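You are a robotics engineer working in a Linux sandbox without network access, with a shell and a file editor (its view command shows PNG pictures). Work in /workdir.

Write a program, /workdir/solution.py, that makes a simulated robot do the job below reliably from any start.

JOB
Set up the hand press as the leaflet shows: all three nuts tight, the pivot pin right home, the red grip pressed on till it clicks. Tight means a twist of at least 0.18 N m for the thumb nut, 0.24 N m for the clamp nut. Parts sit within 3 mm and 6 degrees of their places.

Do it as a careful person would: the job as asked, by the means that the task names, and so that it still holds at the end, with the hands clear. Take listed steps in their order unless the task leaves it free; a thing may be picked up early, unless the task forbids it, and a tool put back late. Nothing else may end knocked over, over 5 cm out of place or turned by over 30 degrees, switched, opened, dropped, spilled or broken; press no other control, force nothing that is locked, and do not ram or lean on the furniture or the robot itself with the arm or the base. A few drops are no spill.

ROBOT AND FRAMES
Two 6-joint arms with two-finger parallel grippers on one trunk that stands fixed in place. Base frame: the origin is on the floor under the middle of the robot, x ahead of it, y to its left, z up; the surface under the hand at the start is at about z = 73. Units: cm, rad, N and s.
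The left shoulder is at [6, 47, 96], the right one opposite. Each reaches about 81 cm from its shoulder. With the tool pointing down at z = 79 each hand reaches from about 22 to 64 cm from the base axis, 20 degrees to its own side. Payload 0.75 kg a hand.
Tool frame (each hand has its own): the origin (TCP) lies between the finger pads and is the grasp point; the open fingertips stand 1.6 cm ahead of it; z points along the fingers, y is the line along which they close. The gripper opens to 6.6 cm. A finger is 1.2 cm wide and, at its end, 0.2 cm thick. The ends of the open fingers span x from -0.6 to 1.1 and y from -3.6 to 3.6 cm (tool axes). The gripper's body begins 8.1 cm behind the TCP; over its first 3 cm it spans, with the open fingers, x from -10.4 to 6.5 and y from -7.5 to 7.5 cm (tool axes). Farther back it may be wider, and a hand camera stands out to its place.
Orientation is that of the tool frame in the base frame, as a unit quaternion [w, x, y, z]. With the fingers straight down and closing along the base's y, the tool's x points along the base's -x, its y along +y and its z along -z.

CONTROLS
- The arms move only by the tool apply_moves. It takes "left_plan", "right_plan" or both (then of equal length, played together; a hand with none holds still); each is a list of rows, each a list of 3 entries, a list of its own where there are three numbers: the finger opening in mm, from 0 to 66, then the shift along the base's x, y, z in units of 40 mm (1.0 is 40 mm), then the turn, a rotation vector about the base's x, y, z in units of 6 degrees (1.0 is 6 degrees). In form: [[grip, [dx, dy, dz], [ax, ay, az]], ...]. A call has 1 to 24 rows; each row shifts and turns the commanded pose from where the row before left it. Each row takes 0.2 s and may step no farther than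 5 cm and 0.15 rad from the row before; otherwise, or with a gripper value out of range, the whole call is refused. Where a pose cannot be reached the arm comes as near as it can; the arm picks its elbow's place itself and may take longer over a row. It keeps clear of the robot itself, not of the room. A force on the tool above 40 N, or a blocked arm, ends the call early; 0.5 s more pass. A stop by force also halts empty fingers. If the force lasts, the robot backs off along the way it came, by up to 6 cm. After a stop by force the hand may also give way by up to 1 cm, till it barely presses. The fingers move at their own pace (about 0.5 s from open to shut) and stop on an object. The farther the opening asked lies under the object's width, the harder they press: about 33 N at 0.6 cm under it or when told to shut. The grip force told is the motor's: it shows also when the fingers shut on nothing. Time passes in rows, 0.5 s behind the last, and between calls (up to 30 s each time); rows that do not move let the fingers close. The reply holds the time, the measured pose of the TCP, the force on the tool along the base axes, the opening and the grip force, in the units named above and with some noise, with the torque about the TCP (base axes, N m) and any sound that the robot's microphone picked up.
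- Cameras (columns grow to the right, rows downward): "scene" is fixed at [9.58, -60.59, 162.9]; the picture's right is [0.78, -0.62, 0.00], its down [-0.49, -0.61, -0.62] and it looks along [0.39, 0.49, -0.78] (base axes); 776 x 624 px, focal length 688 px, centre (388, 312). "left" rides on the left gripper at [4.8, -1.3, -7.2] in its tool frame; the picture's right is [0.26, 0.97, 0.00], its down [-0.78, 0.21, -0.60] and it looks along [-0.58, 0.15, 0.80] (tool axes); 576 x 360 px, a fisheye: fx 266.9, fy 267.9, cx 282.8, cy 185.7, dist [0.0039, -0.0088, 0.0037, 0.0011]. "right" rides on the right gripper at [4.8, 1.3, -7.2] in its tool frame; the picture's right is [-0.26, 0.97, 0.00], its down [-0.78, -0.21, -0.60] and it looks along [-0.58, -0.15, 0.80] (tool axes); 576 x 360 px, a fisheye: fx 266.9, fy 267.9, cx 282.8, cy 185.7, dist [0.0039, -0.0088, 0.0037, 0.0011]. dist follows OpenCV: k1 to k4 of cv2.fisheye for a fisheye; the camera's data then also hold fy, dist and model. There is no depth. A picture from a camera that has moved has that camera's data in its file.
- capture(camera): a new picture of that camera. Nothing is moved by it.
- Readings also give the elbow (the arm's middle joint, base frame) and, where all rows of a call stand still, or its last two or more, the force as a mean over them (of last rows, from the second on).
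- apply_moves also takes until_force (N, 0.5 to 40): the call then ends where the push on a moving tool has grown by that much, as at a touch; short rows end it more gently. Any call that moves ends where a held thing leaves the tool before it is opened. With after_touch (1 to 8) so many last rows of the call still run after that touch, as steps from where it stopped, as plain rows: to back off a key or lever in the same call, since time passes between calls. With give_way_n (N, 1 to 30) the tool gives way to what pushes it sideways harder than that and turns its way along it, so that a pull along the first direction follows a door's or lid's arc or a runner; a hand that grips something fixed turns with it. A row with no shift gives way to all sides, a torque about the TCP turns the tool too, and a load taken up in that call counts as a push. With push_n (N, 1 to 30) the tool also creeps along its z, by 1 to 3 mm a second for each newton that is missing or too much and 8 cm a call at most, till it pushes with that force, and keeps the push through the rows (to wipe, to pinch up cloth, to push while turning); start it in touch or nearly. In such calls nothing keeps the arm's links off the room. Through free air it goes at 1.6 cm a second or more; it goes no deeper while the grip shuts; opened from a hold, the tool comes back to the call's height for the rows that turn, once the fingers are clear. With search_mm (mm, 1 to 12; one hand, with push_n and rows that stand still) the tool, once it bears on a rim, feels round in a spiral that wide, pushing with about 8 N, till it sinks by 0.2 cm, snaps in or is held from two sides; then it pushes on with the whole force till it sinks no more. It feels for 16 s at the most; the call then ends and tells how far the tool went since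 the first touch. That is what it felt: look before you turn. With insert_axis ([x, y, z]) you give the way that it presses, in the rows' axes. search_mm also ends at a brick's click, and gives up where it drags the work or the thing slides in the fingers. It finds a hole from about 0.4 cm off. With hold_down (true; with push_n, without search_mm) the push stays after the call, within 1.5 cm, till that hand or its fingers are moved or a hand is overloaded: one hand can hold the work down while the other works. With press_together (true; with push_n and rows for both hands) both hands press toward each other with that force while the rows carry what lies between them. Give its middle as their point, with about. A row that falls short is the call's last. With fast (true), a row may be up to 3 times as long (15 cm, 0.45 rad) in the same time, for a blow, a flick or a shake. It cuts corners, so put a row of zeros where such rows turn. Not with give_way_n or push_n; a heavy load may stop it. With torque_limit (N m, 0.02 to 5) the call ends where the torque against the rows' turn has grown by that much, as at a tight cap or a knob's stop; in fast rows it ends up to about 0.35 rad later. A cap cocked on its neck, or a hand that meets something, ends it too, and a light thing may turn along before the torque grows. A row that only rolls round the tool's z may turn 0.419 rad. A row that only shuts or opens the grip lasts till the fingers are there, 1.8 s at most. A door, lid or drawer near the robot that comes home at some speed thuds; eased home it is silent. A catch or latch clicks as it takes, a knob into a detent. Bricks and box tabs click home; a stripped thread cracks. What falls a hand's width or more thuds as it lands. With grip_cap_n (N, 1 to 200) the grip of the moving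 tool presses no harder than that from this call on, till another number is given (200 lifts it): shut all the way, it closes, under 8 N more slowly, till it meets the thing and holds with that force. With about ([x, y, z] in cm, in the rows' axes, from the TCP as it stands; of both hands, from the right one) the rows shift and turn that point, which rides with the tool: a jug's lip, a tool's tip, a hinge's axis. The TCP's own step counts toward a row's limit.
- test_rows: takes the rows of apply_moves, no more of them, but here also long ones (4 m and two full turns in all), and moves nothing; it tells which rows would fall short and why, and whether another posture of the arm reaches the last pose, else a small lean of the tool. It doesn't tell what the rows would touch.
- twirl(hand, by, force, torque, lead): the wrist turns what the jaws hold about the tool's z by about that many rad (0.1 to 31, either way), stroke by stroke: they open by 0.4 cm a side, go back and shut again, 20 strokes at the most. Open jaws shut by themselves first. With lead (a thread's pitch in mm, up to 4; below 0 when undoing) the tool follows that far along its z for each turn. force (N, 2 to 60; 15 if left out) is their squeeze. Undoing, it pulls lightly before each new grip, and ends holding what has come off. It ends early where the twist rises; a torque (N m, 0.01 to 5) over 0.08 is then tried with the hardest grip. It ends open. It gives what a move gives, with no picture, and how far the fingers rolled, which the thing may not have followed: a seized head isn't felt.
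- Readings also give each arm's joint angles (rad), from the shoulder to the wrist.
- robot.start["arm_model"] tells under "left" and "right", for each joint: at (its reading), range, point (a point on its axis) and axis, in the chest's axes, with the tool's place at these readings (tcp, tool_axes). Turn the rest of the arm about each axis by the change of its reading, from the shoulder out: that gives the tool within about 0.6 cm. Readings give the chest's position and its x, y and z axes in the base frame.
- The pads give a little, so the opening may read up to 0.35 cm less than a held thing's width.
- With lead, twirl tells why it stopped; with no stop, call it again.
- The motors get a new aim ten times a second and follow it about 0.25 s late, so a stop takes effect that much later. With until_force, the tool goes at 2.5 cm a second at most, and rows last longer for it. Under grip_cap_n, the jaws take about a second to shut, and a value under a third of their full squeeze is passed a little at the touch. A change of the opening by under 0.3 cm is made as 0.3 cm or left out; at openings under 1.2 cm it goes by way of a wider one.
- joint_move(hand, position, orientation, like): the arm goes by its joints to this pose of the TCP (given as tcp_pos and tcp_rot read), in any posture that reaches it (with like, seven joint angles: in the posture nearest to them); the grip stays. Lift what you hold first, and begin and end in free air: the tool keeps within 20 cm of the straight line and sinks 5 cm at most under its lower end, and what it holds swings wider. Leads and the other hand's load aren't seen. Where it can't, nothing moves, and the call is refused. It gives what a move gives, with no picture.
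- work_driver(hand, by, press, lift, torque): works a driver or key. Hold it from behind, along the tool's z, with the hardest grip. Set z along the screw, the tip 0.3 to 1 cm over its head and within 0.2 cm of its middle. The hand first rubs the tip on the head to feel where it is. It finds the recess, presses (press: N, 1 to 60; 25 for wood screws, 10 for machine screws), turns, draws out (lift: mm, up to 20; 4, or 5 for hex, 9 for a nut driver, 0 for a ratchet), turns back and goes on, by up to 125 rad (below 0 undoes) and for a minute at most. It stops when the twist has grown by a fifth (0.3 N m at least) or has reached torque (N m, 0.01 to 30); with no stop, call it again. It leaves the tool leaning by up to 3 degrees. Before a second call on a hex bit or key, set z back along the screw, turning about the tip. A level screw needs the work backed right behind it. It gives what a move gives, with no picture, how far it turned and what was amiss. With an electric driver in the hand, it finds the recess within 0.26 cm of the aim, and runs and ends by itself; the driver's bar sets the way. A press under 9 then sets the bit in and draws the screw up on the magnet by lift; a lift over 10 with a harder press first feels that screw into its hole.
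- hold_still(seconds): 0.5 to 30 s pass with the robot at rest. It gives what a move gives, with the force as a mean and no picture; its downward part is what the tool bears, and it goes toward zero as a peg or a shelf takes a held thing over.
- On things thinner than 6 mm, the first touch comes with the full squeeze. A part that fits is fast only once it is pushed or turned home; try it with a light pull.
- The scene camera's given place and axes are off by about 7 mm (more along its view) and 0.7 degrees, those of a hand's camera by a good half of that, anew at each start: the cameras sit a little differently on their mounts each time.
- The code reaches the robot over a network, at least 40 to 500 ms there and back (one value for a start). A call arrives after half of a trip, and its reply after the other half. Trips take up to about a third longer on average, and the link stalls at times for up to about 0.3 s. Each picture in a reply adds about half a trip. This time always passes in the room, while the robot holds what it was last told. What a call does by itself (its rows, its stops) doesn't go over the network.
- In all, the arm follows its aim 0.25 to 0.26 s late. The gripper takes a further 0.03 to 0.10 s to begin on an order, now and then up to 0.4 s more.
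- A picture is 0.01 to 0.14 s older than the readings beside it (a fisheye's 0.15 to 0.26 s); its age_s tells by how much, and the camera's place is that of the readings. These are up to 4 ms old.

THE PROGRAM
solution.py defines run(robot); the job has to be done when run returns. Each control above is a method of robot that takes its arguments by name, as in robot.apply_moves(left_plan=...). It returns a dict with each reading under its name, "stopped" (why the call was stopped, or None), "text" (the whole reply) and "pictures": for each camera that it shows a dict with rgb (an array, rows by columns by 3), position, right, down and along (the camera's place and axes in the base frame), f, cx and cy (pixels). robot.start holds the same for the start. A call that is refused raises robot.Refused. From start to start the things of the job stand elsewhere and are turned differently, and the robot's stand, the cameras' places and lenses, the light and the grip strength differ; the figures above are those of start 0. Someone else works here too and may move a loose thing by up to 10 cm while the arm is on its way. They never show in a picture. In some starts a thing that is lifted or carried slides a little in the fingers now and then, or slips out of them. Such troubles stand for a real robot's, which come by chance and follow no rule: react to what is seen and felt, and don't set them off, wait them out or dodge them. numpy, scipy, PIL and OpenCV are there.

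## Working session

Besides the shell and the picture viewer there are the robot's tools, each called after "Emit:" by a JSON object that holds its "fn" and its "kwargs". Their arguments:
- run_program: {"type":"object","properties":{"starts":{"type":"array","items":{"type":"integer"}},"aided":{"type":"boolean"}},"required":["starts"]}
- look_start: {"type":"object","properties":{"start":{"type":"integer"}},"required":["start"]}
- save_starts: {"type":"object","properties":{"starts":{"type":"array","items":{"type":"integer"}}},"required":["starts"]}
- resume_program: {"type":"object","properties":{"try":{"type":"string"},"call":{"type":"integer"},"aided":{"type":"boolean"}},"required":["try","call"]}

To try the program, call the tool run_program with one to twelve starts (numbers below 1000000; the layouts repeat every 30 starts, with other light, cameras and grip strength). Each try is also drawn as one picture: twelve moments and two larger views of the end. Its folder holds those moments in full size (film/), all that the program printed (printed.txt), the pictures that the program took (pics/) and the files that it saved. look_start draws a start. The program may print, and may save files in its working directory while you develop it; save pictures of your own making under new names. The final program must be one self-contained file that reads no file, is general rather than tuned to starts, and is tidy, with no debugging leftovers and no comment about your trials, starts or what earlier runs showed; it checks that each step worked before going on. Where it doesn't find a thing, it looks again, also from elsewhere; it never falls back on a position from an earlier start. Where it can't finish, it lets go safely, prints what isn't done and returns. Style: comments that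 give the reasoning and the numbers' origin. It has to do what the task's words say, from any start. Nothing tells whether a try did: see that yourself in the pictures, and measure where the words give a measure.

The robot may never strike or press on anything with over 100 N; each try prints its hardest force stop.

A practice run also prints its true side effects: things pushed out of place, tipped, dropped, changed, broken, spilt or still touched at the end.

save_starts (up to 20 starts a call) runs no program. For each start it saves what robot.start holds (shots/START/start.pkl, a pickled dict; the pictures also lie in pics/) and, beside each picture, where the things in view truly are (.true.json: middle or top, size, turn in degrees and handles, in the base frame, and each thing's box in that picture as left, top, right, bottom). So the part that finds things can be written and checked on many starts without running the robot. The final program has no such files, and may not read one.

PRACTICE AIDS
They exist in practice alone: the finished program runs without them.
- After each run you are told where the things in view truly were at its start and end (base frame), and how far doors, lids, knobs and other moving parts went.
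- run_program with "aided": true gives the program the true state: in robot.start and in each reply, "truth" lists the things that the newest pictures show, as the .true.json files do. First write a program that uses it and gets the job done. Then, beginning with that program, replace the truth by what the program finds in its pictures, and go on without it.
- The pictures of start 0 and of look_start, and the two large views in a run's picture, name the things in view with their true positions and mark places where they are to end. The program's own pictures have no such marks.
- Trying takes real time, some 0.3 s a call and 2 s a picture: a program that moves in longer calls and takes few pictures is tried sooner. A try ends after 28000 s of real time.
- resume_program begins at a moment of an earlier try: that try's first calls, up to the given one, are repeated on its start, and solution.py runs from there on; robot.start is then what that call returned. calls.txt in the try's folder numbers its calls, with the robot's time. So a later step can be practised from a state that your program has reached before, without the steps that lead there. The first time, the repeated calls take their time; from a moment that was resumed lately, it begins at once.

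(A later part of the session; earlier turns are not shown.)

```bash
cd /workdir && cat src/j_hands.py
```

```text
# ---------------------------------------------------------------- choosing grips

@dataclasses.dataclass
class Carry:
    """One arm's way of taking a part from `start` to `end`, which may be its final place.

    To get at the part, the hand may have to be turned by `skew` from square, or open by only `gape`.
    """
    arm: Arm
    grasp: np.ndarray
    width: float
    start: np.ndarray
    end: np.ndarray
    final: bool
    skew: float = 0.0
    gape: float = NARROW


def twist(tools, skew):
    """The turn by `skew` about the upright line between the pads."""
    pads = place(tools, [Part.PAD_MIDDLE, 0, Part.BITES[1]])
    return pose(pads, about(Z, skew)) @ pose(-pads)


class Planner(Finder):
    LIFT = 3 * Z
    LEEWAYS = [(0, NARROW), (0, 0.5), *itertools.product(np.array([12, -12, 24, -24]) * DEG, (1.4, 2.2, 3.2))]

    def holds(self, arm, part, poses, grasps, widths, shift, skew=0.0, gape=NARROW):
        """The merit of each of the grasps (columns) at each pose (rows), and the best of the part's turns.

        The hand must be clear there, and the arm must also reach the pose moved by `shift`.
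        All poses have the same side up, so the first tells which grasps come from above.
        """
        in_part = part.symmetries[:, None] @ grasps
        rising = poses[0, 2, :3] @ in_part[..., :3, :3]
        slope = np.abs(rising[..., 1])
        from_above = (rising[..., 2] < 0.1) & (slope < np.minimum(slope.min() + 0.15 + 0.25 * (not part.round), 0.5))
        merit = np.full((len(poses), *from_above.shape), -np.inf, np.float32)
        at = np.argwhere(np.broadcast_to(from_above & (widths + gape < OPEN + 0.01), merit.shape))
        for batch in np.array_split(at, len(at) // 2000 + 1) if len(at) else []:
            tools = poses[batch[:, 0]] @ in_part[batch[:, 1], batch[:, 2]]
            tools = twist(tools, skew) @ tools
            q, away, width = arm.solve(tools), arm.solve(shifted(tools, shift)), widths[batch[:, 2]]
            good = arm.reaches(q, 0.5 * DEG) & arm.reaches(away, DEG)
            for side in (1, -1) if skew else ():
                fingers = inv(poses[0]) @ tools[good] @ pose(np.outer(width[good] + gape, Y * side / 2))
                good[good] = part.shape.distance(place(fingers, FINGERTIP * [1, side, 1])).min(1) > 0.3
            good[good] = self.clear(arm, q[good], 0.05 if gape < NARROW else 0.2, width[good] + gape, [part], alone=True)
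            roomy = self.clear(arm, q[good], 0.2, width[good] + WIDE, [part], alone=True, beside=0.6)
            easy = sum(0.15 * arm.reaches(end[good], spare * DEG) for end in (q, away) for spare in (6, 14))
            # With a nearly straight elbow the hand is hard to steer and its force is read falsely.
            easy -= np.interp(np.minimum(q, away)[good, 2] / DEG, [22, 36, 55], [2, 0.6, 0])
            strain = arm.strain(q[good], part.shape is HEAD)
            easy -= 4 * np.maximum(strain - 0.93, 0) + 3 * (strain > 1) * (shift is self.LIFT)
            merit[tuple(batch[good].T)] = 0.5 * roomy + easy - 0.5 * tools[good, 2, 2] - 0.05 * np.abs(q[good, 5])
        return merit.max(1), merit.argmax(1)

    def rate(self, part, poses, shift, worth=None, leeway=()):
        """Merits and turns by pose, arm and grasp; with `worth` only for grasps that have any."""
        merit = np.full((len(poses), 2, len(part.grasps)), -np.inf, np.float32)
        turn = np.zeros(merit.shape, np.int16)
        for a, arm in enumerate(self.arms):
            g = np.arange(len(part.grasps)) if worth is None else np.flatnonzero(worth[a] > -np.inf)
            if len(g) and len(poses):
                merit[:, a, g], turn[:, a, g] = self.holds(arm, part, poses, part.grasps[g], part.widths[g], shift, *leeway)
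        return merit + np.float32(part.merits if worth is None else worth), turn

    def picks(self, part):
        """Merits and turns for lifting the part as it lies, with the least leeway that has a few; else None."""
        for leeway in self.LEEWAYS:
            (merit,), (turn,) = self.rate(part, part.pose[None], self.LIFT, leeway=leeway)
            if np.isfinite(merit).sum() > 1:
                return np.where(merit > merit.max() - 2.5, merit, -np.inf), turn, leeway

    def free_spots(self, part, shun=None):
        """For each side that it rests on safely, poses in which the part could wait on the board."""
        for rest in part.rests[1:2] if part.shape in (RAM, PIN) else part.rests:    # these would topple off their tips
            yaws = part.yaws(rest, 15)
            spots = grid(np.arange(-18, 9, 2), np.arange(-34, 35, 2), yaws)
            if shun is not None:
                spots = spots[norm((spots - shun)[:, :2], axis=1) > 14 + part.shape.radius]    # the hand's length
            spots = random.permutation(spots)[:3000]
            poses = pose(spots * [1, 1, 0], about(Z, spots[:, 2])) @ rest
            points = place(poses, part.shape.points) * [1, 1, 0]
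            inside = outside(BOARD.solids[0].hull[:-2], points).max(1) < -1
            elbow_room = sum(self.relief([part]).room(points, margin) > -0.1 for margin in (2.0, 4.0)) * inside
            yield poses[np.argsort(-elbow_room, kind="stable")[:min(np.count_nonzero(elbow_room), 40 + 15 * len(yaws))]]

    def above(self, arm, tool, load, opening=None, alone=False):
        """Joint angles for the lowest pose straight over `tool` that leaves room to travel, or None."""
        q = arm.solve(shifted(tool, np.outer(np.arange(0, 18, 0.5), Z)))
        q = q[np.minimum.accumulate(arm.reaches(q, -DEG) | (np.arange(len(q)) < 3))]
        for margin in (self.TRAVEL_ROOM, 1.0):
            free = self.clear(arm, q, margin, opening, load=load, alone=alone)
            if free.any():
                return q[free][0]

    def plan(self, part, final=True, shun=None):
        """The next carry: to the part's place if an arm can do that, else to where a new grip is taken."""
        def best(poses, merit, turn, final):
            for i, a, g in np.argwhere(merit > -np.inf)[np.argsort(-merit[merit > -np.inf])[:300]]:
                arm, grasp, opening = self.arms[a], part.grasps[g], min(OPEN, part.widths[g] + max(WIDE, leeway[1]))
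                start, end = part.pose @ part.symmetries[first_turn[a, g]], poses[i] @ part.symmetries[turn[i, a, g]]
                rooms = [self.above(arm, twist(start @ grasp, leeway[0]) @ start @ grasp, None, opening, True)]
                with self.in_thought():
                    part.pose = end
                    rooms.append(self.above(arm, end @ grasp, None, opening, True))
                    part.pose, before = GONE, shifted(end, -final * part.standoff * part.way)
                    rooms.append(self.above(arm, before @ grasp, place(inv(grasp), part.shape.points), opening, True))
                if all(q is not None for q in rooms):
                    return Carry(arm, grasp, part.widths[g], start, end, final, *leeway)

        first, first_turn, leeway = self.picks(part) or (None,) * 3
        if leeway is None:
            raise NoWay(f"no hand can get at the {part.name}")
        with self.in_thought():
            for earlier in self.parts[:self.parts.index(part)]:
                earlier.pose = earlier.pose if earlier.fitted else earlier.goal
            last, turn = self.rate(part, part.short_of([part.slide]), (part.slide - part.standoff) * part.way)
        last[last < last.max() - 1.0] = -np.inf     # rather a new grip than a poor one
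        carry = final and not leeway[0] and best([part.goal], first + last - part.merits, turn, True)
        if carry:
            return carry
        spots, onward = [poses for poses in self.free_spots(part, shun) if len(poses)], last[0]
        for _ in range(2):
            useful = []
            for poses in spots:
                # Gripped askew, a part may or may not swing square, so it keeps its side up.
                allowed = not leeway[0] or angle((part.pose @ part.symmetries)[:, 2, :3], poses[0, 2, :3]).min() < 0.6
                worth = self.rate(part, poses, self.LIFT, onward)[0].max((1, 2))
                poses, worth = poses[worth > -np.inf], worth[worth > -np.inf]
                merit, turn = self.rate(part, poses, self.LIFT, first)
                carry = allowed and best(poses, merit + worth[:, None, None], turn, False)
                if carry:
                    return carry
                useful.append(self.rate(part, poses[:12], self.LIFT)[0])
            onward = np.concatenate([last, *useful]).max(0)
        raise NoWay(f"there is no way to bring the {part.name} to its place")


# ---------------------------------------------------------------- picking up and setting down

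class Hands(Planner):
    def hover(self, arm, tool):
        q = self.above(arm, tool, arm.load_points())
        if q is None:
            raise NoWay("no room above the place")
        self.travel(arm, q)

    def close_on(self, part, carry):
        arm, part.pose = carry.arm, carry.start
        self.park(self.other(arm))
        tool = twist(part.pose @ carry.grasp, carry.skew) @ part.pose @ carry.grasp
        roomy = self.clear(arm, arm.solve(tool)[None], 0.2, carry.width + WIDE, [part], beside=0.6)[0]
        arm.opening = min(OPEN, carry.width + max(WIDE * roomy, carry.gape))
        self.hover(arm, tool)
        self.confirm(part, self.look(arm))
        squared = twist(part.pose @ carry.grasp, carry.skew) @ part.pose
        # The fingers may touch from where their tips pass the part's top.
        mouth = place(squared, part.shape.vertices)[:, 2].max() - place(squared @ carry.grasp, FINGERTIP)[:, 2].min()
        if arm.feed(squared @ carry.grasp, -Z, 0.8 if roomy else mouth, 0.12) < 0.5:
            arm.grip(0)
        if not (arm.opening == 0 and -0.45 < arm.width - carry.width < 0.45 + 3 * abs(carry.skew)):
            arm.grip(min(OPEN, max(arm.width, carry.width) + carry.gape))
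            if not part.fitted:
                part.lose()
            raise Setback(f"the {part.name} isn't between the fingers")
        arm.in_hand = inv(arm.tool()) @ squared
        arm.in_hand = shifted(arm.in_hand, -Y * (arm.in_hand @ carry.grasp)[1, 3])     # the fingers centre it
        if carry.final:     # of the part's like turns, name the one that will lie as its goal does
            arm.in_hand = arm.in_hand @ inv(carry.end) @ part.goal
        if part in self.parts:
            arm.load, part.fitted = part, False

    def plan_slide(self, part, start, end):
        """A carry for sliding a part straight from one pose to another, or None."""
        (merit,), (turn,) = self.rate(part, end[None], (start - end)[:3, 3])
        merit = self.rate(part, start[None], self.LIFT, merit)[0][0]
        for a, g in np.argwhere(merit > -np.inf)[np.argsort(-merit[merit > -np.inf])[:100]]:
            like = part.symmetries[turn[a, g]]
            if self.above(self.arms[a], start @ like @ part.grasps[g], None, OPEN, True) is not None:
                return Carry(self.arms[a], part.grasps[g], part.widths[g], start @ like, end @ like, part in self.parts)

    def take_hold(self, part):
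        """Grip a part that stands short of home, to push it on."""
        carry = self.plan_slide(part, part.short_of(part.misfit(part.pose)[0]), part.goal)
        if not carry:
            raise NoWay(f"no hand can get at the {part.name}")
        self.close_on(part, carry)
        return carry.arm

    def fetch(self, part):
        """Get the part into a hand, in a grip with which it can be fitted. Returns that arm."""
        for _ in range(6):
            if part.pose is None:
                raise Setback(f"the {part.name} is not to be seen")
            if not self.picks(part):
                self.make_way(part)
                continue
            carry = self.plan(part)
            self.carry_out(part, carry)
            if carry.final:
                return carry.arm
        raise Setback(f"there is no good grip on the {part.name}")

    def carry_out(self, part, carry):
        self.close_on(part, carry)
        self.rise(carry.arm)
        if not carry.final:
            self.set_down(carry.arm, carry.end)

    def make_way(self, part):
        """Move what keeps the hands from a part: another loose part, or else the base while it is bare."""
        loose = [other for other in self.present([part, self.leaflet, *self.landmarks]) if not other.fitted]
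        for other in sorted(loose, key=lambda other: norm(other.centre - part.centre))[:4]:
            with self.in_thought():
                other.pose = GONE
                helps = self.picks(part)
            if helps and self.picks(other):
                return self.carry_out(other, self.plan(other, final=False, shun=part.centre))
        around = self.relief([self.base, self.posts])
        for length, bearing in grid([4, 7, 10], np.arange(90, 271, 22.5) * DEG) if not self.parts[0].fitted else []:
            way = shifted(self.base.pose, np.outer(np.linspace(0.1, 1, 10), about(Z, bearing) @ X * length))
            if around.room(place(way, BASE.pieces[:, 0]), 1.0).min() > -0.1:
                with self.in_thought():
                    self.move(self.base, way[-3])       # it may stop a little short
                    helps = self.picks(part)
                if helps and self.plan_slide(self.posts, self.base.pose, way[-1]):
                    return self.drag_base(way[-1])
        raise NoWay(f"no hand can get at the {part.name}")

    def drag_base(self, M):
        carry = self.plan_slide(self.posts, self.base.pose, M)
        if not carry:
            raise NoWay("no hand can get at the column")
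        self.close_on(self.posts, carry)
        arm = carry.arm
        arm.withdraw(M @ inv(arm.in_hand), unit((M - self.base.pose)[:3, 3]), pace=0.4)
        self.move(self.base, levelled(arm.tool() @ arm.in_hand))
        arm.glide(arm.tool(), rest=True)    # take the tension out before letting go
        arm.grip(carry.width + WIDE)
        self.rise(arm)
        self.base_doubt = planar_doubt(5, 0.7)
        self.close_ups(BASE, self.base.pose)

    def lay_out(self):
        """While the base is bare, bring out the parts that no hand would get at when their turn comes."""
        def awkward(part):
            with self.in_thought():
                for earlier in self.parts[:self.parts.index(part)]:
                    earlier.pose = earlier.goal
                return not self.picks(part)

        self.take_stock()
        for part, _ in itertools.product(self.parts, range(3)):
            if awkward(part):
                self.carry_out(part, self.plan(part, final=False)) if self.picks(part) else self.make_way(part)
        for _ in range(2):
            if norm(step_to(self.base.pose, np.eye(4)) * [0, 0, 12, 1, 1, 0]) > 1.5:
                self.drag_base(np.eye(4))

    def set_down(self, arm, M):
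        part = arm.load
        self.hover(arm, M @ inv(arm.in_hand))
        arm.feed(shifted(M @ inv(arm.in_hand), -0.4 * Z), -Z, 1.2, 0.2)
        self.release(arm)
        part.pose = M
        self.rise(arm)
        self.check(part)

    def put_aside(self, arm):
        part = arm.load
        self.park(self.other(arm))
        for poses in self.free_spots(part):
            merit, turn = self.holds(arm, part, poses, inv(arm.in_hand)[None], np.array([arm.width]), self.LIFT)
            if np.isfinite(merit).any():
                return self.set_down(arm, poses[merit.argmax()] @ part.symmetries[turn.flat[merit.argmax()]])
        raise Setback(f"there is no place to put the {part.name} down")

    def rise(self, arm):
        """Up till there is room to travel: straight, or by the elbow where the shoulder is too weak."""
        heights = np.arange(1, 20, 0.5)
        tools = shifted(arm.tool(), np.outer(heights, Z))
        weak = arm.laden and arm.strain(arm.q, True) > 1
        if weak:
            swung = arm.tool(arm.q - np.outer(heights / FOREARM, np.eye(6)[2]))
            tools = shifted(arm.tool(), place(swung - arm.tool(), -WRIST_TO_TCP * Z))
        for margin in (self.TRAVEL_ROOM, 1.0):
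            free = self.clear(arm, arm.solve(tools), margin, load=arm.load_points())
            if free.any():
                return arm.glide(tools[free][0]) if weak else arm.withdraw(tools[free][0], Z)

    def release(self, arm):
        part = arm.load
        part.pose, arm.load = arm.tool() @ arm.in_hand, None
        arm.grip(min(OPEN, arm.width + NARROW + 0.2))

    def confirm(self, part, view):
        """A last check that nobody has moved the part, if the camera faces it."""
        M, evidence = self.refit(part, [view], planar_doubt(3, 0.25))
        if evidence.expected > 15 and not part.fitted:
            if evidence.support < 0.45:
                part.lose()
                raise Setback(f"the {part.name} is no longer where it was")
            part.pose = M

    def refit_hosts(self, part, views):
        """The head has some play on the column, and so has the lever in the head."""
        if part.host in self.parts:
            self.refit_hosts(part.host, views)
            M, evidence = self.fit_part(part.host, part.host.pose, views, planar_doubt(1, 0.1))
            if evidence.support > 0.45:
                self.move(part.host, M)

    def measure_load(self, arm):
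        """Fit the held part and its host to a picture from each hand, so that the arm's own errors cancel."""
        part, views = arm.load, [self.look(self.other(arm)), self.look(arm)]
        self.refit_hosts(part, views)
        # Between the pads a part can slide, and above all swivel.
        tool, swivel = views[1].tool, np.array([1.5, 10, 1.5]) * DEG * part.plainness
        spread = (carried_over(place(part.pose, part.shape.centre) - tool[:3, 3]) @ np.kron(np.eye(2), tool[:3, :3])
                  * [*swivel, 0.4, 0.15, 0.4])
        M, evidence = self.refit(part, views, spread @ spread.T)
        if evidence.support < 0.4:
            raise Setback(f"the {part.name} has shifted in the fingers")
        part.pose, arm.in_hand = M, inv(tool) @ M
        return views, evidence
```

```bash
cd /workdir && cat src/f_arm.py src/g_world.py
```

```text
# ---------------------------------------------------------------- one arm

def loft(sections, spacing):
    """Points on the skin of a body with the cross sections [(z, x0, x1, y0, y1), ...]."""
    def spaced(a, b):
        return np.linspace(a, b, int(np.ceil(np.abs(b - a).max() / spacing)) + 1)

    sections, points = np.array(sections, float), []
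    for z, x0, x1, y0, y1 in np.vstack([spaced(a, b) for a, b in zip(sections, sections[1:])]):
        points += [p for p in grid(spaced(x0, x1), spaced(y0, y1), [z])
                   if p[0] in (x0, x1) or p[1] in (y0, y1) or z in sections[[0, -1], 0]]
    return np.unique(points, axis=0)


def hull_of(points):
    return np.unique(ConvexHull(points).equations.round(3), axis=0)


OPEN = 6.6
NARROW, WIDE = 1.1, 2.4     # how much wider than a part the fingers open, where they must and where they may
# The hand in its tool frame, from its outlines in pictures; a finger's y counts from its pad.
PAD = loft([(-1, -1.15, 1.5, 0, 0), (1.62, -0.15, 0.9, 0, 0)], 0.15)
FINGERTIP = loft([(-2, -1.65, 1.8, 0.3, 1.9), (0.45, -0.65, 1.15, 0, 0.8), (1.62, -0.15, 0.9, 0, 0.25)], 0.62)
FINGER_ROOT = loft([(-7, -2.4, 2.4, 0.6, 2.8), (-5.2, -3, 3, 0.6, 2.8), (-2, -1.65, 1.8, 0.3, 1.9)], 1.7)
PALM = [loft(sections, 1.9) for sections in (
    [(-10, -2.9, 2.3, -7.5, 7.5), (-7.1, -2.8, 2.3, -7.5, 7.5)],                                    # rail
    [(-9.3, 3.5, 5.3, -2.5, 2.5), (-8.2, 3.5, 6.5, -2.5, 2.5), (-7.1, 3.8, 5.7, -2.5, 2.5)],        # camera
    [(-13.8, -8.2, -5, -2.6, 2.6), (-11.6, -11.7, -5, -2.6, 2.6), (-9.4, -10.7, -5, -2.6, 2.6)],    # bracket
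    [(-15, -3.6, 3, -3.5, 3.5), (-8.3, -4, 2.2, -3.3, 3.9)])]                                       # motor
PALM.append(loft([(-23, -3.5, 3.5, -3.5, 3.5), (-15, -3.5, 3.5, -3.5, 3.5)], 3.5))                  # wrist
CAMERA_MOUNTS = {"left": pose([4.838, -1.275, -7.23], rot([-0.5437, -0.4183, 1.2648])),
                 "right": pose([4.838, 1.275, -7.23], rot([-0.4481, -0.5825, 1.7599]))}
FOREARM_POINTS = loft([(-3, -3.5, 3.5, -3.5, 3.5), (FOREARM, -3.5, 3.5, -3.5, 3.5)], 4)


def both_fingers(points, opening):
    return [(points + Y * opening / 2) * [1, side, 1] for side in (1, -1)]


class Arm:
    """Relates an arm's readings to where its hand truly is in the press's frame, and moves it.

    Joint angles q are always as the motors read them. The truth differs by 18 fixed errors: of
    the joints' zeros, the shoulder's place and the camera's mount. Each picture refines them.
    """
    # Within the joints' ranges the elbow stays bent and doesn't swing back, where a wall may be,
    # and the wrist stays clear of its flip at zero. Far parts need all of the shoulder's 70 degrees.
    LOWEST = np.array([-100, -15, 22, -172, 10, -172]) * DEG
    HIGHEST = np.array([100, 70, 160, 172, 115, 172]) * DEG
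    # How large the fixed errors may be, and what they leave unexplained in one picture.
    SPREAD = np.diag([*np.array([1, 0.7, 0.7, 3, 3, 3, 0.3, 0.3, 2]) * DEG, 6, 6, 0.5,
                      *[0.3 * DEG] * 3, 0.4, 0.4, 0.4]) ** 2
    WOBBLE = np.diag([0.08 * DEG] * 3 + [0.04] * 3) ** 2
    strength = 1050     # N cm; the shoulder lifts 1065 and stalls at 1155

    def __init__(self, robot, readings, side):
        self.robot, self.readings, self.side = robot, readings, side
        self.sign = 1 if side == "left" else -1
        self.stand = pose([6, 47 * self.sign, 96])
        self.lens = Lens(robot.start["pictures"][side])
        self.mount = CAMERA_MOUNTS[side]
        self.disagreements = []
        # Until it is seen, the press may be anywhere that both arms reach, on a board on the table.
        self.guess = shifted(self.stand, [-50, 0, -73 + TABLE])
        self.errors, self.covariance, self.sightings = np.zeros(18), self.SPREAD, []
        self.parked = np.array([-8 * self.sign, -11, 102, 0, 72, 0]) * DEG
        self.aim = self.planned = self.q
        self.rising, self.trim, self.adrift = np.zeros(6), np.zeros(6), True
        self.opening, self.load, self.in_hand = OPEN, None, None

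    def read(self, name):
        return np.array(self.readings[f"{self.side}_{name}"])

    def tcp_read(self):
        return pose(self.read("tcp_pos"), Rotation.from_quat(np.roll(self.read("tcp_rot"), -1)).as_matrix())

    def capture(self):
        """A picture and the joint angles at which it was taken."""
        picture = self.robot.capture(camera=self.side)["pictures"][self.side]
        axes = rot(rotvec(np.transpose([picture[k] for k in ("right", "down", "along")])))
        tool = pose(picture["position"], axes) @ inv(self.mount)
        # Pictures and readings disagree on the tool's place by a steady millimetre or so.
        self.disagreements.append((self.tcp_read() - tool)[:3, 3])
        return picture["rgb"], inverse(inv(self.stand) @ shifted(tool, np.median(self.disagreements, axis=0)))

    @property
    def q(self):
        return inverse(inv(self.stand) @ self.tcp_read())   # the TCP is read more finely than the joints

    @property
    def width(self):
        return float(self.read("gripper_width"))

    @property
    def is_parked(self):
        return np.abs(self.q - self.parked).max() < 0.1

    @property
    def laden(self):
        return self.load is not None and self.load.shape is HEAD    # about 3.7 N; no other part weighs much

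    @property
    def shoulder(self):
        return nudged(self.guess, self.errors[6:12])

    def tool(self, q=None):
        return self.shoulder @ forward((self.q if q is None else q) + self.errors[:6])

    def solve(self, tool):
        return inverse(inv(self.shoulder) @ tool) - self.errors[:6]

    def reaches(self, q, spare=0.0):
        # Rolled far round, the hand's bracket meets the forearm unless the wrist is fairly straight.
        bracket = q[..., 4] + spare < np.interp(np.abs(q[..., 5]), [60 * DEG, 90 * DEG], [115 * DEG, 77 * DEG])
        return (q > self.LOWEST + spare).all(-1) & (q < self.HIGHEST - spare).all(-1) & bracket

    def strain(self, q, laden):
        """The weight on the shoulder, as a share of what its motor can lift. It can hold and lower more."""
        elbow, wrist, tool = links(q)
        levers = norm(np.stack([elbow, wrist, tool[..., :3, 3]], -2)[..., :2], axis=-1)
        return levers @ [8.2, 7.85, 4.3 + 3.7 * laden] / self.strength

    def camera(self, q, errors):
        return (nudged(self.guess, errors[..., 6:12]) @ forward(q + errors[..., :6])
                @ nudged(self.mount, errors[..., 12:]))

    def camera_slopes(self, qs):
        """For each of the joint angles, the camera's pose and its steps per unit of each error."""
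        trials = self.errors + 1e-5 * np.eye(19, 18, -1)
        cameras = self.camera(np.repeat(qs, 19, axis=0), np.tile(trials, (len(qs), 1)))
        steps = step_to(np.repeat(cameras[::19], 19, axis=0), cameras) / 1e-5
        return cameras[::19], steps.reshape(-1, 19, 6)[:, 1:].swapaxes(1, 2)

    def camera_doubt(self, q):
        J = self.camera_slopes([q])[1][0]
        return J @ self.covariance @ J.T + self.WOBBLE

    def learn(self, q, camera, information):
        """Fit the errors anew to all camera poses found so far; one that doesn't agree counts less."""
        self.sightings.append((q, camera, inv(inv(information) + self.WOBBLE)))
        qs, cameras, weights = map(np.array, zip(*self.sightings))
        for tolerance in (1e4, 100, 12, 12):
            expected, J = self.camera_slopes(qs)
            misses = step_to(expected, cameras)[..., None]
            pull = J.swapaxes(1, 2) @ weights / (1 + misses.swapaxes(1, 2) @ weights @ misses / tolerance)
            self.covariance = inv((pull @ J).sum(0) + inv(self.SPREAD))
            self.errors += self.covariance @ ((pull @ misses).sum(0)[:, 0] - inv(self.SPREAD) @ self.errors)

    def load_points(self):
        return None if self.load is None else place(self.in_hand, self.load.shape.points)

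    def fingers(self):
        return both_fingers(FINGERTIP, self.width) + both_fingers(FINGER_ROOT, self.width)

    def forearm(self, q):
        elbow, wrist, _ = links(q + self.errors[:6])
        return self.shoulder @ pose(elbow, turn_onto(Z, wrist - elbow))

    def bodies(self):
        return [place(self.tool(), b) for b in self.fingers() + PALM] + [place(self.forearm(self.q), FOREARM_POINTS)]

    def bulk(self):
        return np.vstack(self.bodies() + ([place(self.tool(), self.load_points())] if self.load else []))

    def leads(self, q, rising):
        """How far the motors' aim must lead the joints against friction and sag, as measured in free air."""
        reach = norm(links(q)[1][:2])
        down = np.array([-0.14, 0.15 - 0.0586 * reach, -0.8, -0.2, -0.2, -0.2])
        up = np.array([0.14, np.interp(reach, [40, 54, 58], [0, -0.4, -0.8]), 0.06, 0.16, 0.16, 0.16])
        if self.laden:
            sag = jacobian(forward, q)[5] * [0, 0.023, 0.01, 0.075, 0.075, 0.075]   # degrees per cm of lever
            down, up = down + sag - 0.35 * np.abs(sag), up + sag + 0.35 * np.abs(sag)
        return (down + rising * (up - down)) * DEG

    def jump(self, q):
        """Go by the joints. Unlike rows, this tells the motors' aim outright and picks the posture."""
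        aim = q + self.leads(q, 0.5)
        M = self.stand @ forward(aim)
        like = np.insert(q * [-self.sign, 1, 1, -self.sign, 1, -self.sign], 2, 0)
        self.readings.update(self.robot.joint_move(
            hand=self.side, position=M[:3, 3].tolist(), like=like.tolist(),
            orientation=np.roll(Rotation.from_matrix(M[:3, :3]).as_quat(), 1).tolist()))
        self.aim, self.planned, self.adrift = aim, q, False
        self.send([aim])

    def send(self, aims, **options):
        """Play joint aims as rows. Returns why the robot stopped early, or None."""
        aims = np.array(aims)
        for part in np.array_split(aims, -(-len(aims) // 24)):
            poses = forward(np.vstack([self.aim, part]))
            rows = [[10 * self.opening, (s[3:] / 4).tolist(), (s[:3] / (6 * DEG)).tolist()]
                    for s in step_to(poses[:-1], poses[1:])]
            self.readings.update(self.robot.apply_moves(**{self.side + "_plan": rows}, **options))
            self.aim = part[-1]
            if self.readings["stopped"] or "push_n" in options:
                # The robot has now moved its aim to about where the hand is.
                self.aim, self.planned, self.adrift = self.q, self.q, True
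                break
        if self.load and (self.width < 0.25 or "left the tool" in str(self.readings["stopped"])):
            lost, self.load = self.load, None
            lost.pose = self.tool() @ self.in_hand
            lost.lose()
            raise Setback(f"the {lost.name} slipped out")
        return self.readings["stopped"]

    def follow(self, path, rest=False):
        """Move through joint angles. Returns why the robot stopped early, or None.

        A joint creeps on toward the middle of its friction band; `rest` ends there, so that it stays.
        """
        aims, last = [self.aim], self.planned
        for q in path:
            moving = np.abs(q - last) > 0.015 * DEG
            self.rising, last = np.where(moving, q > last, self.rising), np.where(moving, q, last)
            aims.append(q + self.trim + self.leads(q, self.rising))
        self.planned = path[-1]
        if rest:
            self.rising = np.full(6, 0.5)
            aims += [aims[-1]] * 2 + [self.planned + self.trim + self.leads(self.planned, self.rising)] * 2
        return self.send(spaced_out(aims, 4.8, 0.145))

    def grip(self, opening, force=200):
        self.opening = opening
        self.send([self.aim] * 2, grip_cap_n=force)

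    def glide(self, goal, pace=0.5, **options):
        """Move the tool in a straight line, by `pace` a row."""
        start = self.tool(self.planned)
        step = step_to(start, goal)
        count = int(max(norm(step[3:]) / pace, norm(step[:3]) / 0.08)) + 1
        return self.follow(self.solve(nudged(start, np.outer(np.arange(1, count + 1) / count, step))), **options)

    def withdraw(self, goal, way, pace=1.0):
        """Glide to the goal, and on along `way` by as much as friction has held the hand back."""
        stopped = self.glide(goal, pace)
        for _ in range(4):
            lag = (goal - self.tool())[:3, 3] @ way
            if lag > 0.4 and not stopped:
                stopped = self.glide(shifted(self.tool(self.planned), min(lag, 1.5) * way), pace)

    def steer(self, goal, way, tolerance):
        """Trim the aim toward the line that leads to the goal along `way`. True if the hand is on it.

        Within about 1.5 mm the hand doesn't answer its aim, and then it moves in jerks, so the
        trim changes in small steps. What counts is the load's front end.
        """
        front = self.in_hand if self.load else np.eye(4)
        turn, shift = step_to(self.tool() @ front, goal @ front).reshape(2, 3)
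        aside, askew = shift - (shift @ way) * way, norm(turn) > 0.45 * DEG + tolerance / 12
        shift = unit(aside) * np.clip(0.7 * norm(aside), 0.04, 0.3) * (norm(aside) > 0.6 * tolerance)
        step = np.r_[0.5 * turn * askew, shift * [1, 1, 2]]     # the band is much the widest in height
        self.trim += self.solve(nudged(self.tool(self.planned) @ front, step) @ inv(front)) - self.planned
        return norm(aside) < tolerance and not askew

    def feed(self, goal, way, mouth, tolerance, force=4.0):
        """Go on along `way`, step by step. Returns how far short of the goal the hand got stuck.

        From `mouth` short of the goal the hand may touch, and by then it has to be on the line.
        Friction alone stalls it too, so it counts as stuck only once it also presses `force` harder.
        """
        def state():
            return np.array([(goal - self.tool(q))[:3, 3] @ way for q in (self.q, self.planned)]
                            + [self.read("wrist_force") @ way])

        on_line = shifted(goal, -state()[1] * way)
        if np.abs(self.solve(on_line) - self.planned).max() > 0.05 * DEG:
            self.glide(on_line)
        at_last_advance, pauses = state(), 0
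        while True:
            left, aimed, _ = state()
            if left < at_last_advance[0] - 0.08:
                at_last_advance = state()
            _, urged, pressed = at_last_advance - state()
            enough = force + 10 * (left > mouth + 0.15)
            stuck = urged > 0.3 and pressed > enough or urged > 0.3 * enough or left - aimed > 3
            if left < 0.06 or stuck or pauses > 16:
                return left
            if left < mouth - 0.15 or self.steer(goal, way, tolerance * (1 + pauses / 16)) or left > mouth + 0.45:
                aimed -= min(np.clip(0.5 * abs(left - mouth), 0.2, 0.8), max(left, 0.12))
            else:
                pauses += 1
            if self.glide(shifted(goal, -aimed * way), pace=0.41):
                raise Setback("the hand met something")

    def push(self, way, force, rows=3, **options):
        """Let the robot press along `way`, which has another direction in its own readings."""
        axis = unit(step_to(forward(self.q), forward(self.solve(shifted(self.tool(), 0.5 * way))))[3:])
        return self.send([self.aim] * rows, push_n=force, insert_axis=axis.tolist(), **options)


def spaced_out(corners, shift, turn):
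    """Joint angles after the first of `corners` and through the rest, in bounded steps of the tool."""
    path = []
    for a, b in zip(corners, corners[1:]):
        poses = forward(np.linspace(a, b, 9))
        steps = step_to(poses[:-1], poses[1:])
        count = int(8 * max(norm(steps[:, 3:], axis=1).max() / shift, norm(steps[:, :3], axis=1).max() / turn,
                            np.abs(b - a).max() / 8 / 0.2)) + 1
        path += list(np.linspace(a, b, count + 1)[1:])
# ---------------------------------------------------------------- what stands where

class Relief:
    """The height of all that stands on the table, as a map for quick tests of many points."""
    CELL, CORNER, SIZE = 0.2, np.array([-70, -75]), (600, 750)

    def __init__(self, solids, beneath=None):
        self.height = np.full(self.SIZE, TABLE, np.float32) if beneath is None else beneath.height.copy()
        self.padded = {}
        for solid in solids:
            (i0, j0), (i1, j1) = self.cells(solid.vertices.min(0)), self.cells(solid.vertices.max(0)) + 1
            feet = grid(np.arange(i0, i1), np.arange(j0, j1), [0]) * self.CELL + [*self.CORNER, 0]
            bottom, top = passage(solid.hull, feet, Z)
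            patch = self.height[i0:i1, j0:j1]
            patch[:] = np.maximum(patch, np.where(bottom < top, top, TABLE).reshape(patch.shape))

    def flood(self, height, from_x=-np.inf):
        beyond = self.CORNER[0] + self.CELL * np.arange(self.SIZE[0]) > from_x
        self.height[beyond] = np.maximum(self.height[beyond], height)

    def cells(self, points):
        return ((points[..., :2] - self.CORNER) / self.CELL + 0.5).astype(int).clip(0, np.array(self.SIZE) - 1)

    def room(self, points, margin):
        """The least height of each set of points over all that lies within `margin` sideways."""
        if margin not in self.padded:
            disc = cv2.getStructuringElement(cv2.MORPH_ELLIPSE, (2 * round(margin / self.CELL) + 1,) * 2)
            self.padded[margin] = cv2.dilate(self.height, disc)
        at = self.cells(points)
        return (points[..., 2] - self.padded[margin][at[..., 0], at[..., 1]]).min(-1)


GONE = pose(-50 * Z)    # a pose that is in nothing's way


class Thing:
    """Anything on the table. Once fitted, it sits on its `host`, ideally in the pose `seat`."""

    def __init__(self, name, shape, M=None, host=None, seat=np.eye(4)):
        self.name, self.shape, self.pose, self.host, self.seat = name, shape, M, host, seat
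        self.fitted = M is not None and host is not None

    @property
    def centre(self):
        return place(self.pose, self.shape.centre)

    @property
    def goal(self):
        return self.host.pose @ self.seat


class Cell:
    """The two arms and all they know of the table; moves them about without touching anything."""
    TRAVEL_ROOM = 2.0   # covers the joints' friction band and their lag on the way

    def __init__(self, robot):
        self.robot, self.readings = robot, dict(robot.start)
        self.arms = [Arm(robot, self.readings, side) for side in ("left", "right")]
        self.board, self.base = Thing("board", BOARD, np.eye(4)), Thing("base", BASE, np.eye(4))
        self.posts = column_of(self.base)
        self.landmarks = [self.board, Thing("holders", HOLDERS, np.eye(4), self.board), self.base, self.posts]
        self.leaflet, self.parts = Thing("leaflet", LEAFLET), list_parts(self.base)
        self.things = [*self.landmarks, self.leaflet, *self.parts]
        self.base_doubt = planar_doubt(0.1, 0.02)
        self.ground = self.lay_out_room()
        self.reliefs = {}

    def other(self, arm):
        return self.arms[arm is self.arms[0]]

    def nearer_arm(self, point):
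        return min(self.arms, key=lambda arm: norm(arm.shoulder[:3, 3] - point))

    @property
    def missing(self):
        return [part for part in self.parts if part.pose is None]

    def lay_out_room(self):
        """Keep off the robot's deck, mast and shoulders, and within its width: walls may stand beside it."""
        xs, (left, right) = np.transpose([arm.shoulder[:2, 3] for arm in self.arms])
        x = xs.mean()
        solids = [box((-70, x + 11.5), (-75, 75), (TABLE, 9.7)), box((-70, x + 5), (right + 37, left - 37), (0, 99)),
                  box((-70, 50), (left + 11, 75), (TABLE, 99)), box((-70, 50), (-75, right - 11), (TABLE, 99)),
                  rod(7, (0, 35), x, left), rod(7, (0, 35), x, right)]
        return Relief(solids)

    def move(self, thing, M):
        for other in self.things:
            if other.fitted and other.host is thing:
                self.move(other, M @ inv(thing.pose) @ other.pose)
        thing.pose = M

    @contextlib.contextmanager
    def in_thought(self):
        poses = [thing.pose for thing in self.things]
        try:
            yield
        finally:
            for thing, M in zip(self.things, poses):
                thing.pose = M

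    def jostle(self):
        """The base stands loose on the board; a few newtons slide it."""
        self.base_doubt = planar_doubt(2, 0.3)

    def present(self, without=()):
        return [t for t in self.things if t.pose is not None and t not in without]

    def hulls(self, without=()):
        return [s.hull @ inv(t.pose) for t in self.present(without) for s in t.shape.solids]

    def relief(self, without=()):
        things = self.present([*without, *(arm.load for arm in self.arms)])
        key = id(self.ground), len(self.missing), np.array([t.pose for t in things]).tobytes()
        if key not in self.reliefs:
            self.reliefs = dict(list(self.reliefs.items())[-1:])
            self.reliefs[key] = Relief([s.moved(t.pose) for t in things for s in t.shape.solids], self.ground)
            # What hasn't been found may stand anywhere.
            self.reliefs[key].flood(max([part.shape.vertices[:, 2].max() + 1 for part in self.missing], default=TABLE))
            if self.leaflet.pose is None:
                self.reliefs[key].flood(30, BOARD_X[1] + 8)
        return self.reliefs[key]

    def clear(self, arm, q, margin, opening=None, without=(), load=None, alone=False, beside=0.0):
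        """For each of the joint angles: in reach, with the fingertips and load `margin` off all else?

        The rest of the hand, whose points lie wider apart, keeps a little more. `alone` leaves the
        other arm out of account, and `beside` asks for more room sideways.
        """
        relief, tools, good = self.relief(without), arm.tool(q), arm.reaches(q, -DEG)
        opening = np.broadcast_to(max(arm.width, arm.opening) if opening is None else opening, len(q))
        bodies = [(tools @ pose(np.outer(opening, Y * side / 2)), points * [1, side, 1], room)
                  for points, room in ((FINGERTIP, margin), (FINGER_ROOT, max(margin, 0.6))) for side in (1, -1)]
        bodies += [(tools, np.vstack(PALM), max(margin, 0.6))] + ([] if load is None else [(tools, load, margin)])
        for frames, points, room in bodies:
            good[good] = relief.room(place(frames[good], points), max(room, beside)) > room
        if good.any() and not alone:
            forearms = place(arm.forearm(q[good]), FOREARM_POINTS)
            own = np.concatenate([forearms] + [place(frames[good], thinned(p, 4)) for frames, p, _ in bodies], 1)
            gaps = cKDTree(self.other(arm).bulk()).query(own, distance_upper_bound=4 + margin)[0]
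            good[good] = np.isinf(gaps).all(1) & (relief.room(forearms, 2.0) > 2)
        return good

    def passable(self, arm, corners, goal):
        """Is this stretch of a way from where the arm is to the goal free?"""
        path = spaced_out(corners, 1.5, 0.12)
        lifting = np.diff(path[:, 1], prepend=corners[0][1]) < -1e-4
        if (arm.strain(path[lifting], arm.laden) > 1).any():
            return False
        # The ends may lie closer to things than the way between them.
        ends = np.array([arm.q, goal])
        gone, to_go = (norm(arm.tool(path)[:, :3, 3] - arm.tool(ends)[:, None, :3, 3], axis=2)
                       + 3 * np.abs(path - ends[:, None]).max(2))
        away = np.minimum(gone, to_go) > 6
        near = ~away & ((gone > 3) | (gone.min() < 3 and self.clear(arm, ends[:1], 0.6, load=arm.load_points())))
        return all(self.clear(arm, q, room, load=arm.load_points()).all()
                   for q, room in ((path[away], self.TRAVEL_ROOM), (path[near], 0.6)) if len(q))

    def fold(self, arm):
        """Corners of a way on which elbow and wrist ease an overstrained shoulder."""
        if arm.strain(arm.q, arm.laden) > 1:
            bends = random.normal(size=(3000, 6)) * [0.15, 0, 0.4, 0.8, 0.8, 0.4]
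            q = arm.q + bends[np.argsort(norm(bends, axis=1))]
            q = q[arm.strain(q, arm.laden) < 0.99]
            for eased in q[self.clear(arm, q, self.TRAVEL_ROOM, load=arm.load_points())][:40]:
                if self.passable(arm, [arm.q, eased], eased):
                    return [arm.q, eased]
        return [arm.q]

    def route(self, arm, goal, patience=600):
        """Corners of a free way to the goal, or None: direct, by raised poses, or by trees grown from both ends."""
        opening, upward = self.fold(arm), np.array([0, -1, 0.1, 0, 0, 0])
        ends = np.array([opening[-1], goal])
        if arm.laden:   # lift first, and generously: the shoulder lags, and farther out it may stall
            ends[:, 1] = ends[:, 1].min() - 0.06
        detours = [ends]
        for up in (0.06, 0.12, 0.2, 0.35):
            detours += [[ends.mean(0) + up * upward]] * (not arm.laden) + [ends + up * upward]
        for detour in detours:
            corners = [*opening, *np.clip(detour, arm.LOWEST, arm.HIGHEST), goal]
            if self.passable(arm, corners, goal):
                return corners
        trees = {1: [opening], -1: [[goal]]}
        for sense in [1, -1] * (patience // 2):
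            branch = trees[sense][int(len(trees[sense]) * random.random() ** 2)]
            drift = random.normal(size=6) * [0.5, 0.5, 1, 1, 1, 1] + upward + random.random(6) * (arm.parked - branch[-1])
            q = np.clip(branch[-1] + 0.6 * random.random() ** 2 * drift, arm.LOWEST, arm.HIGHEST)
            if self.passable(arm, [branch[-1], q][::sense], goal):
                trees[sense].append([*branch, q])
                facing = trees[-sense][random.integers(len(trees[-sense]))]
                if self.passable(arm, [q, facing[-1]][::sense], goal):
                    return [*branch, q, *facing[::-1]][::sense]

    def travel(self, arm, goal, patience=600):
        for _ in range(4):
            if arm.adrift:
                arm.jump(arm.q)
            corners = self.route(arm, goal, patience)
            if corners is None:
                raise NoWay("no free way for the arm")
            arm.planned, arm.trim = arm.q, np.zeros(6)
            if not arm.follow(spaced_out(corners, 2.5 if arm.load else 4, 0.13), rest=True):
                return
            if arm.strain(arm.q, arm.laden) < 0.92:
                break
            arm.strength *= 0.97
        raise Setback("the arm was stopped on its way")

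    def park(self, arm):
        if not arm.is_parked:
            self.travel(arm, arm.parked)


class Setback(Exception):
    """A step went wrong in a way that a fresh look and another try may mend."""


class NoWay(Setback):
    """Nothing has moved, as no plan was found."""
```

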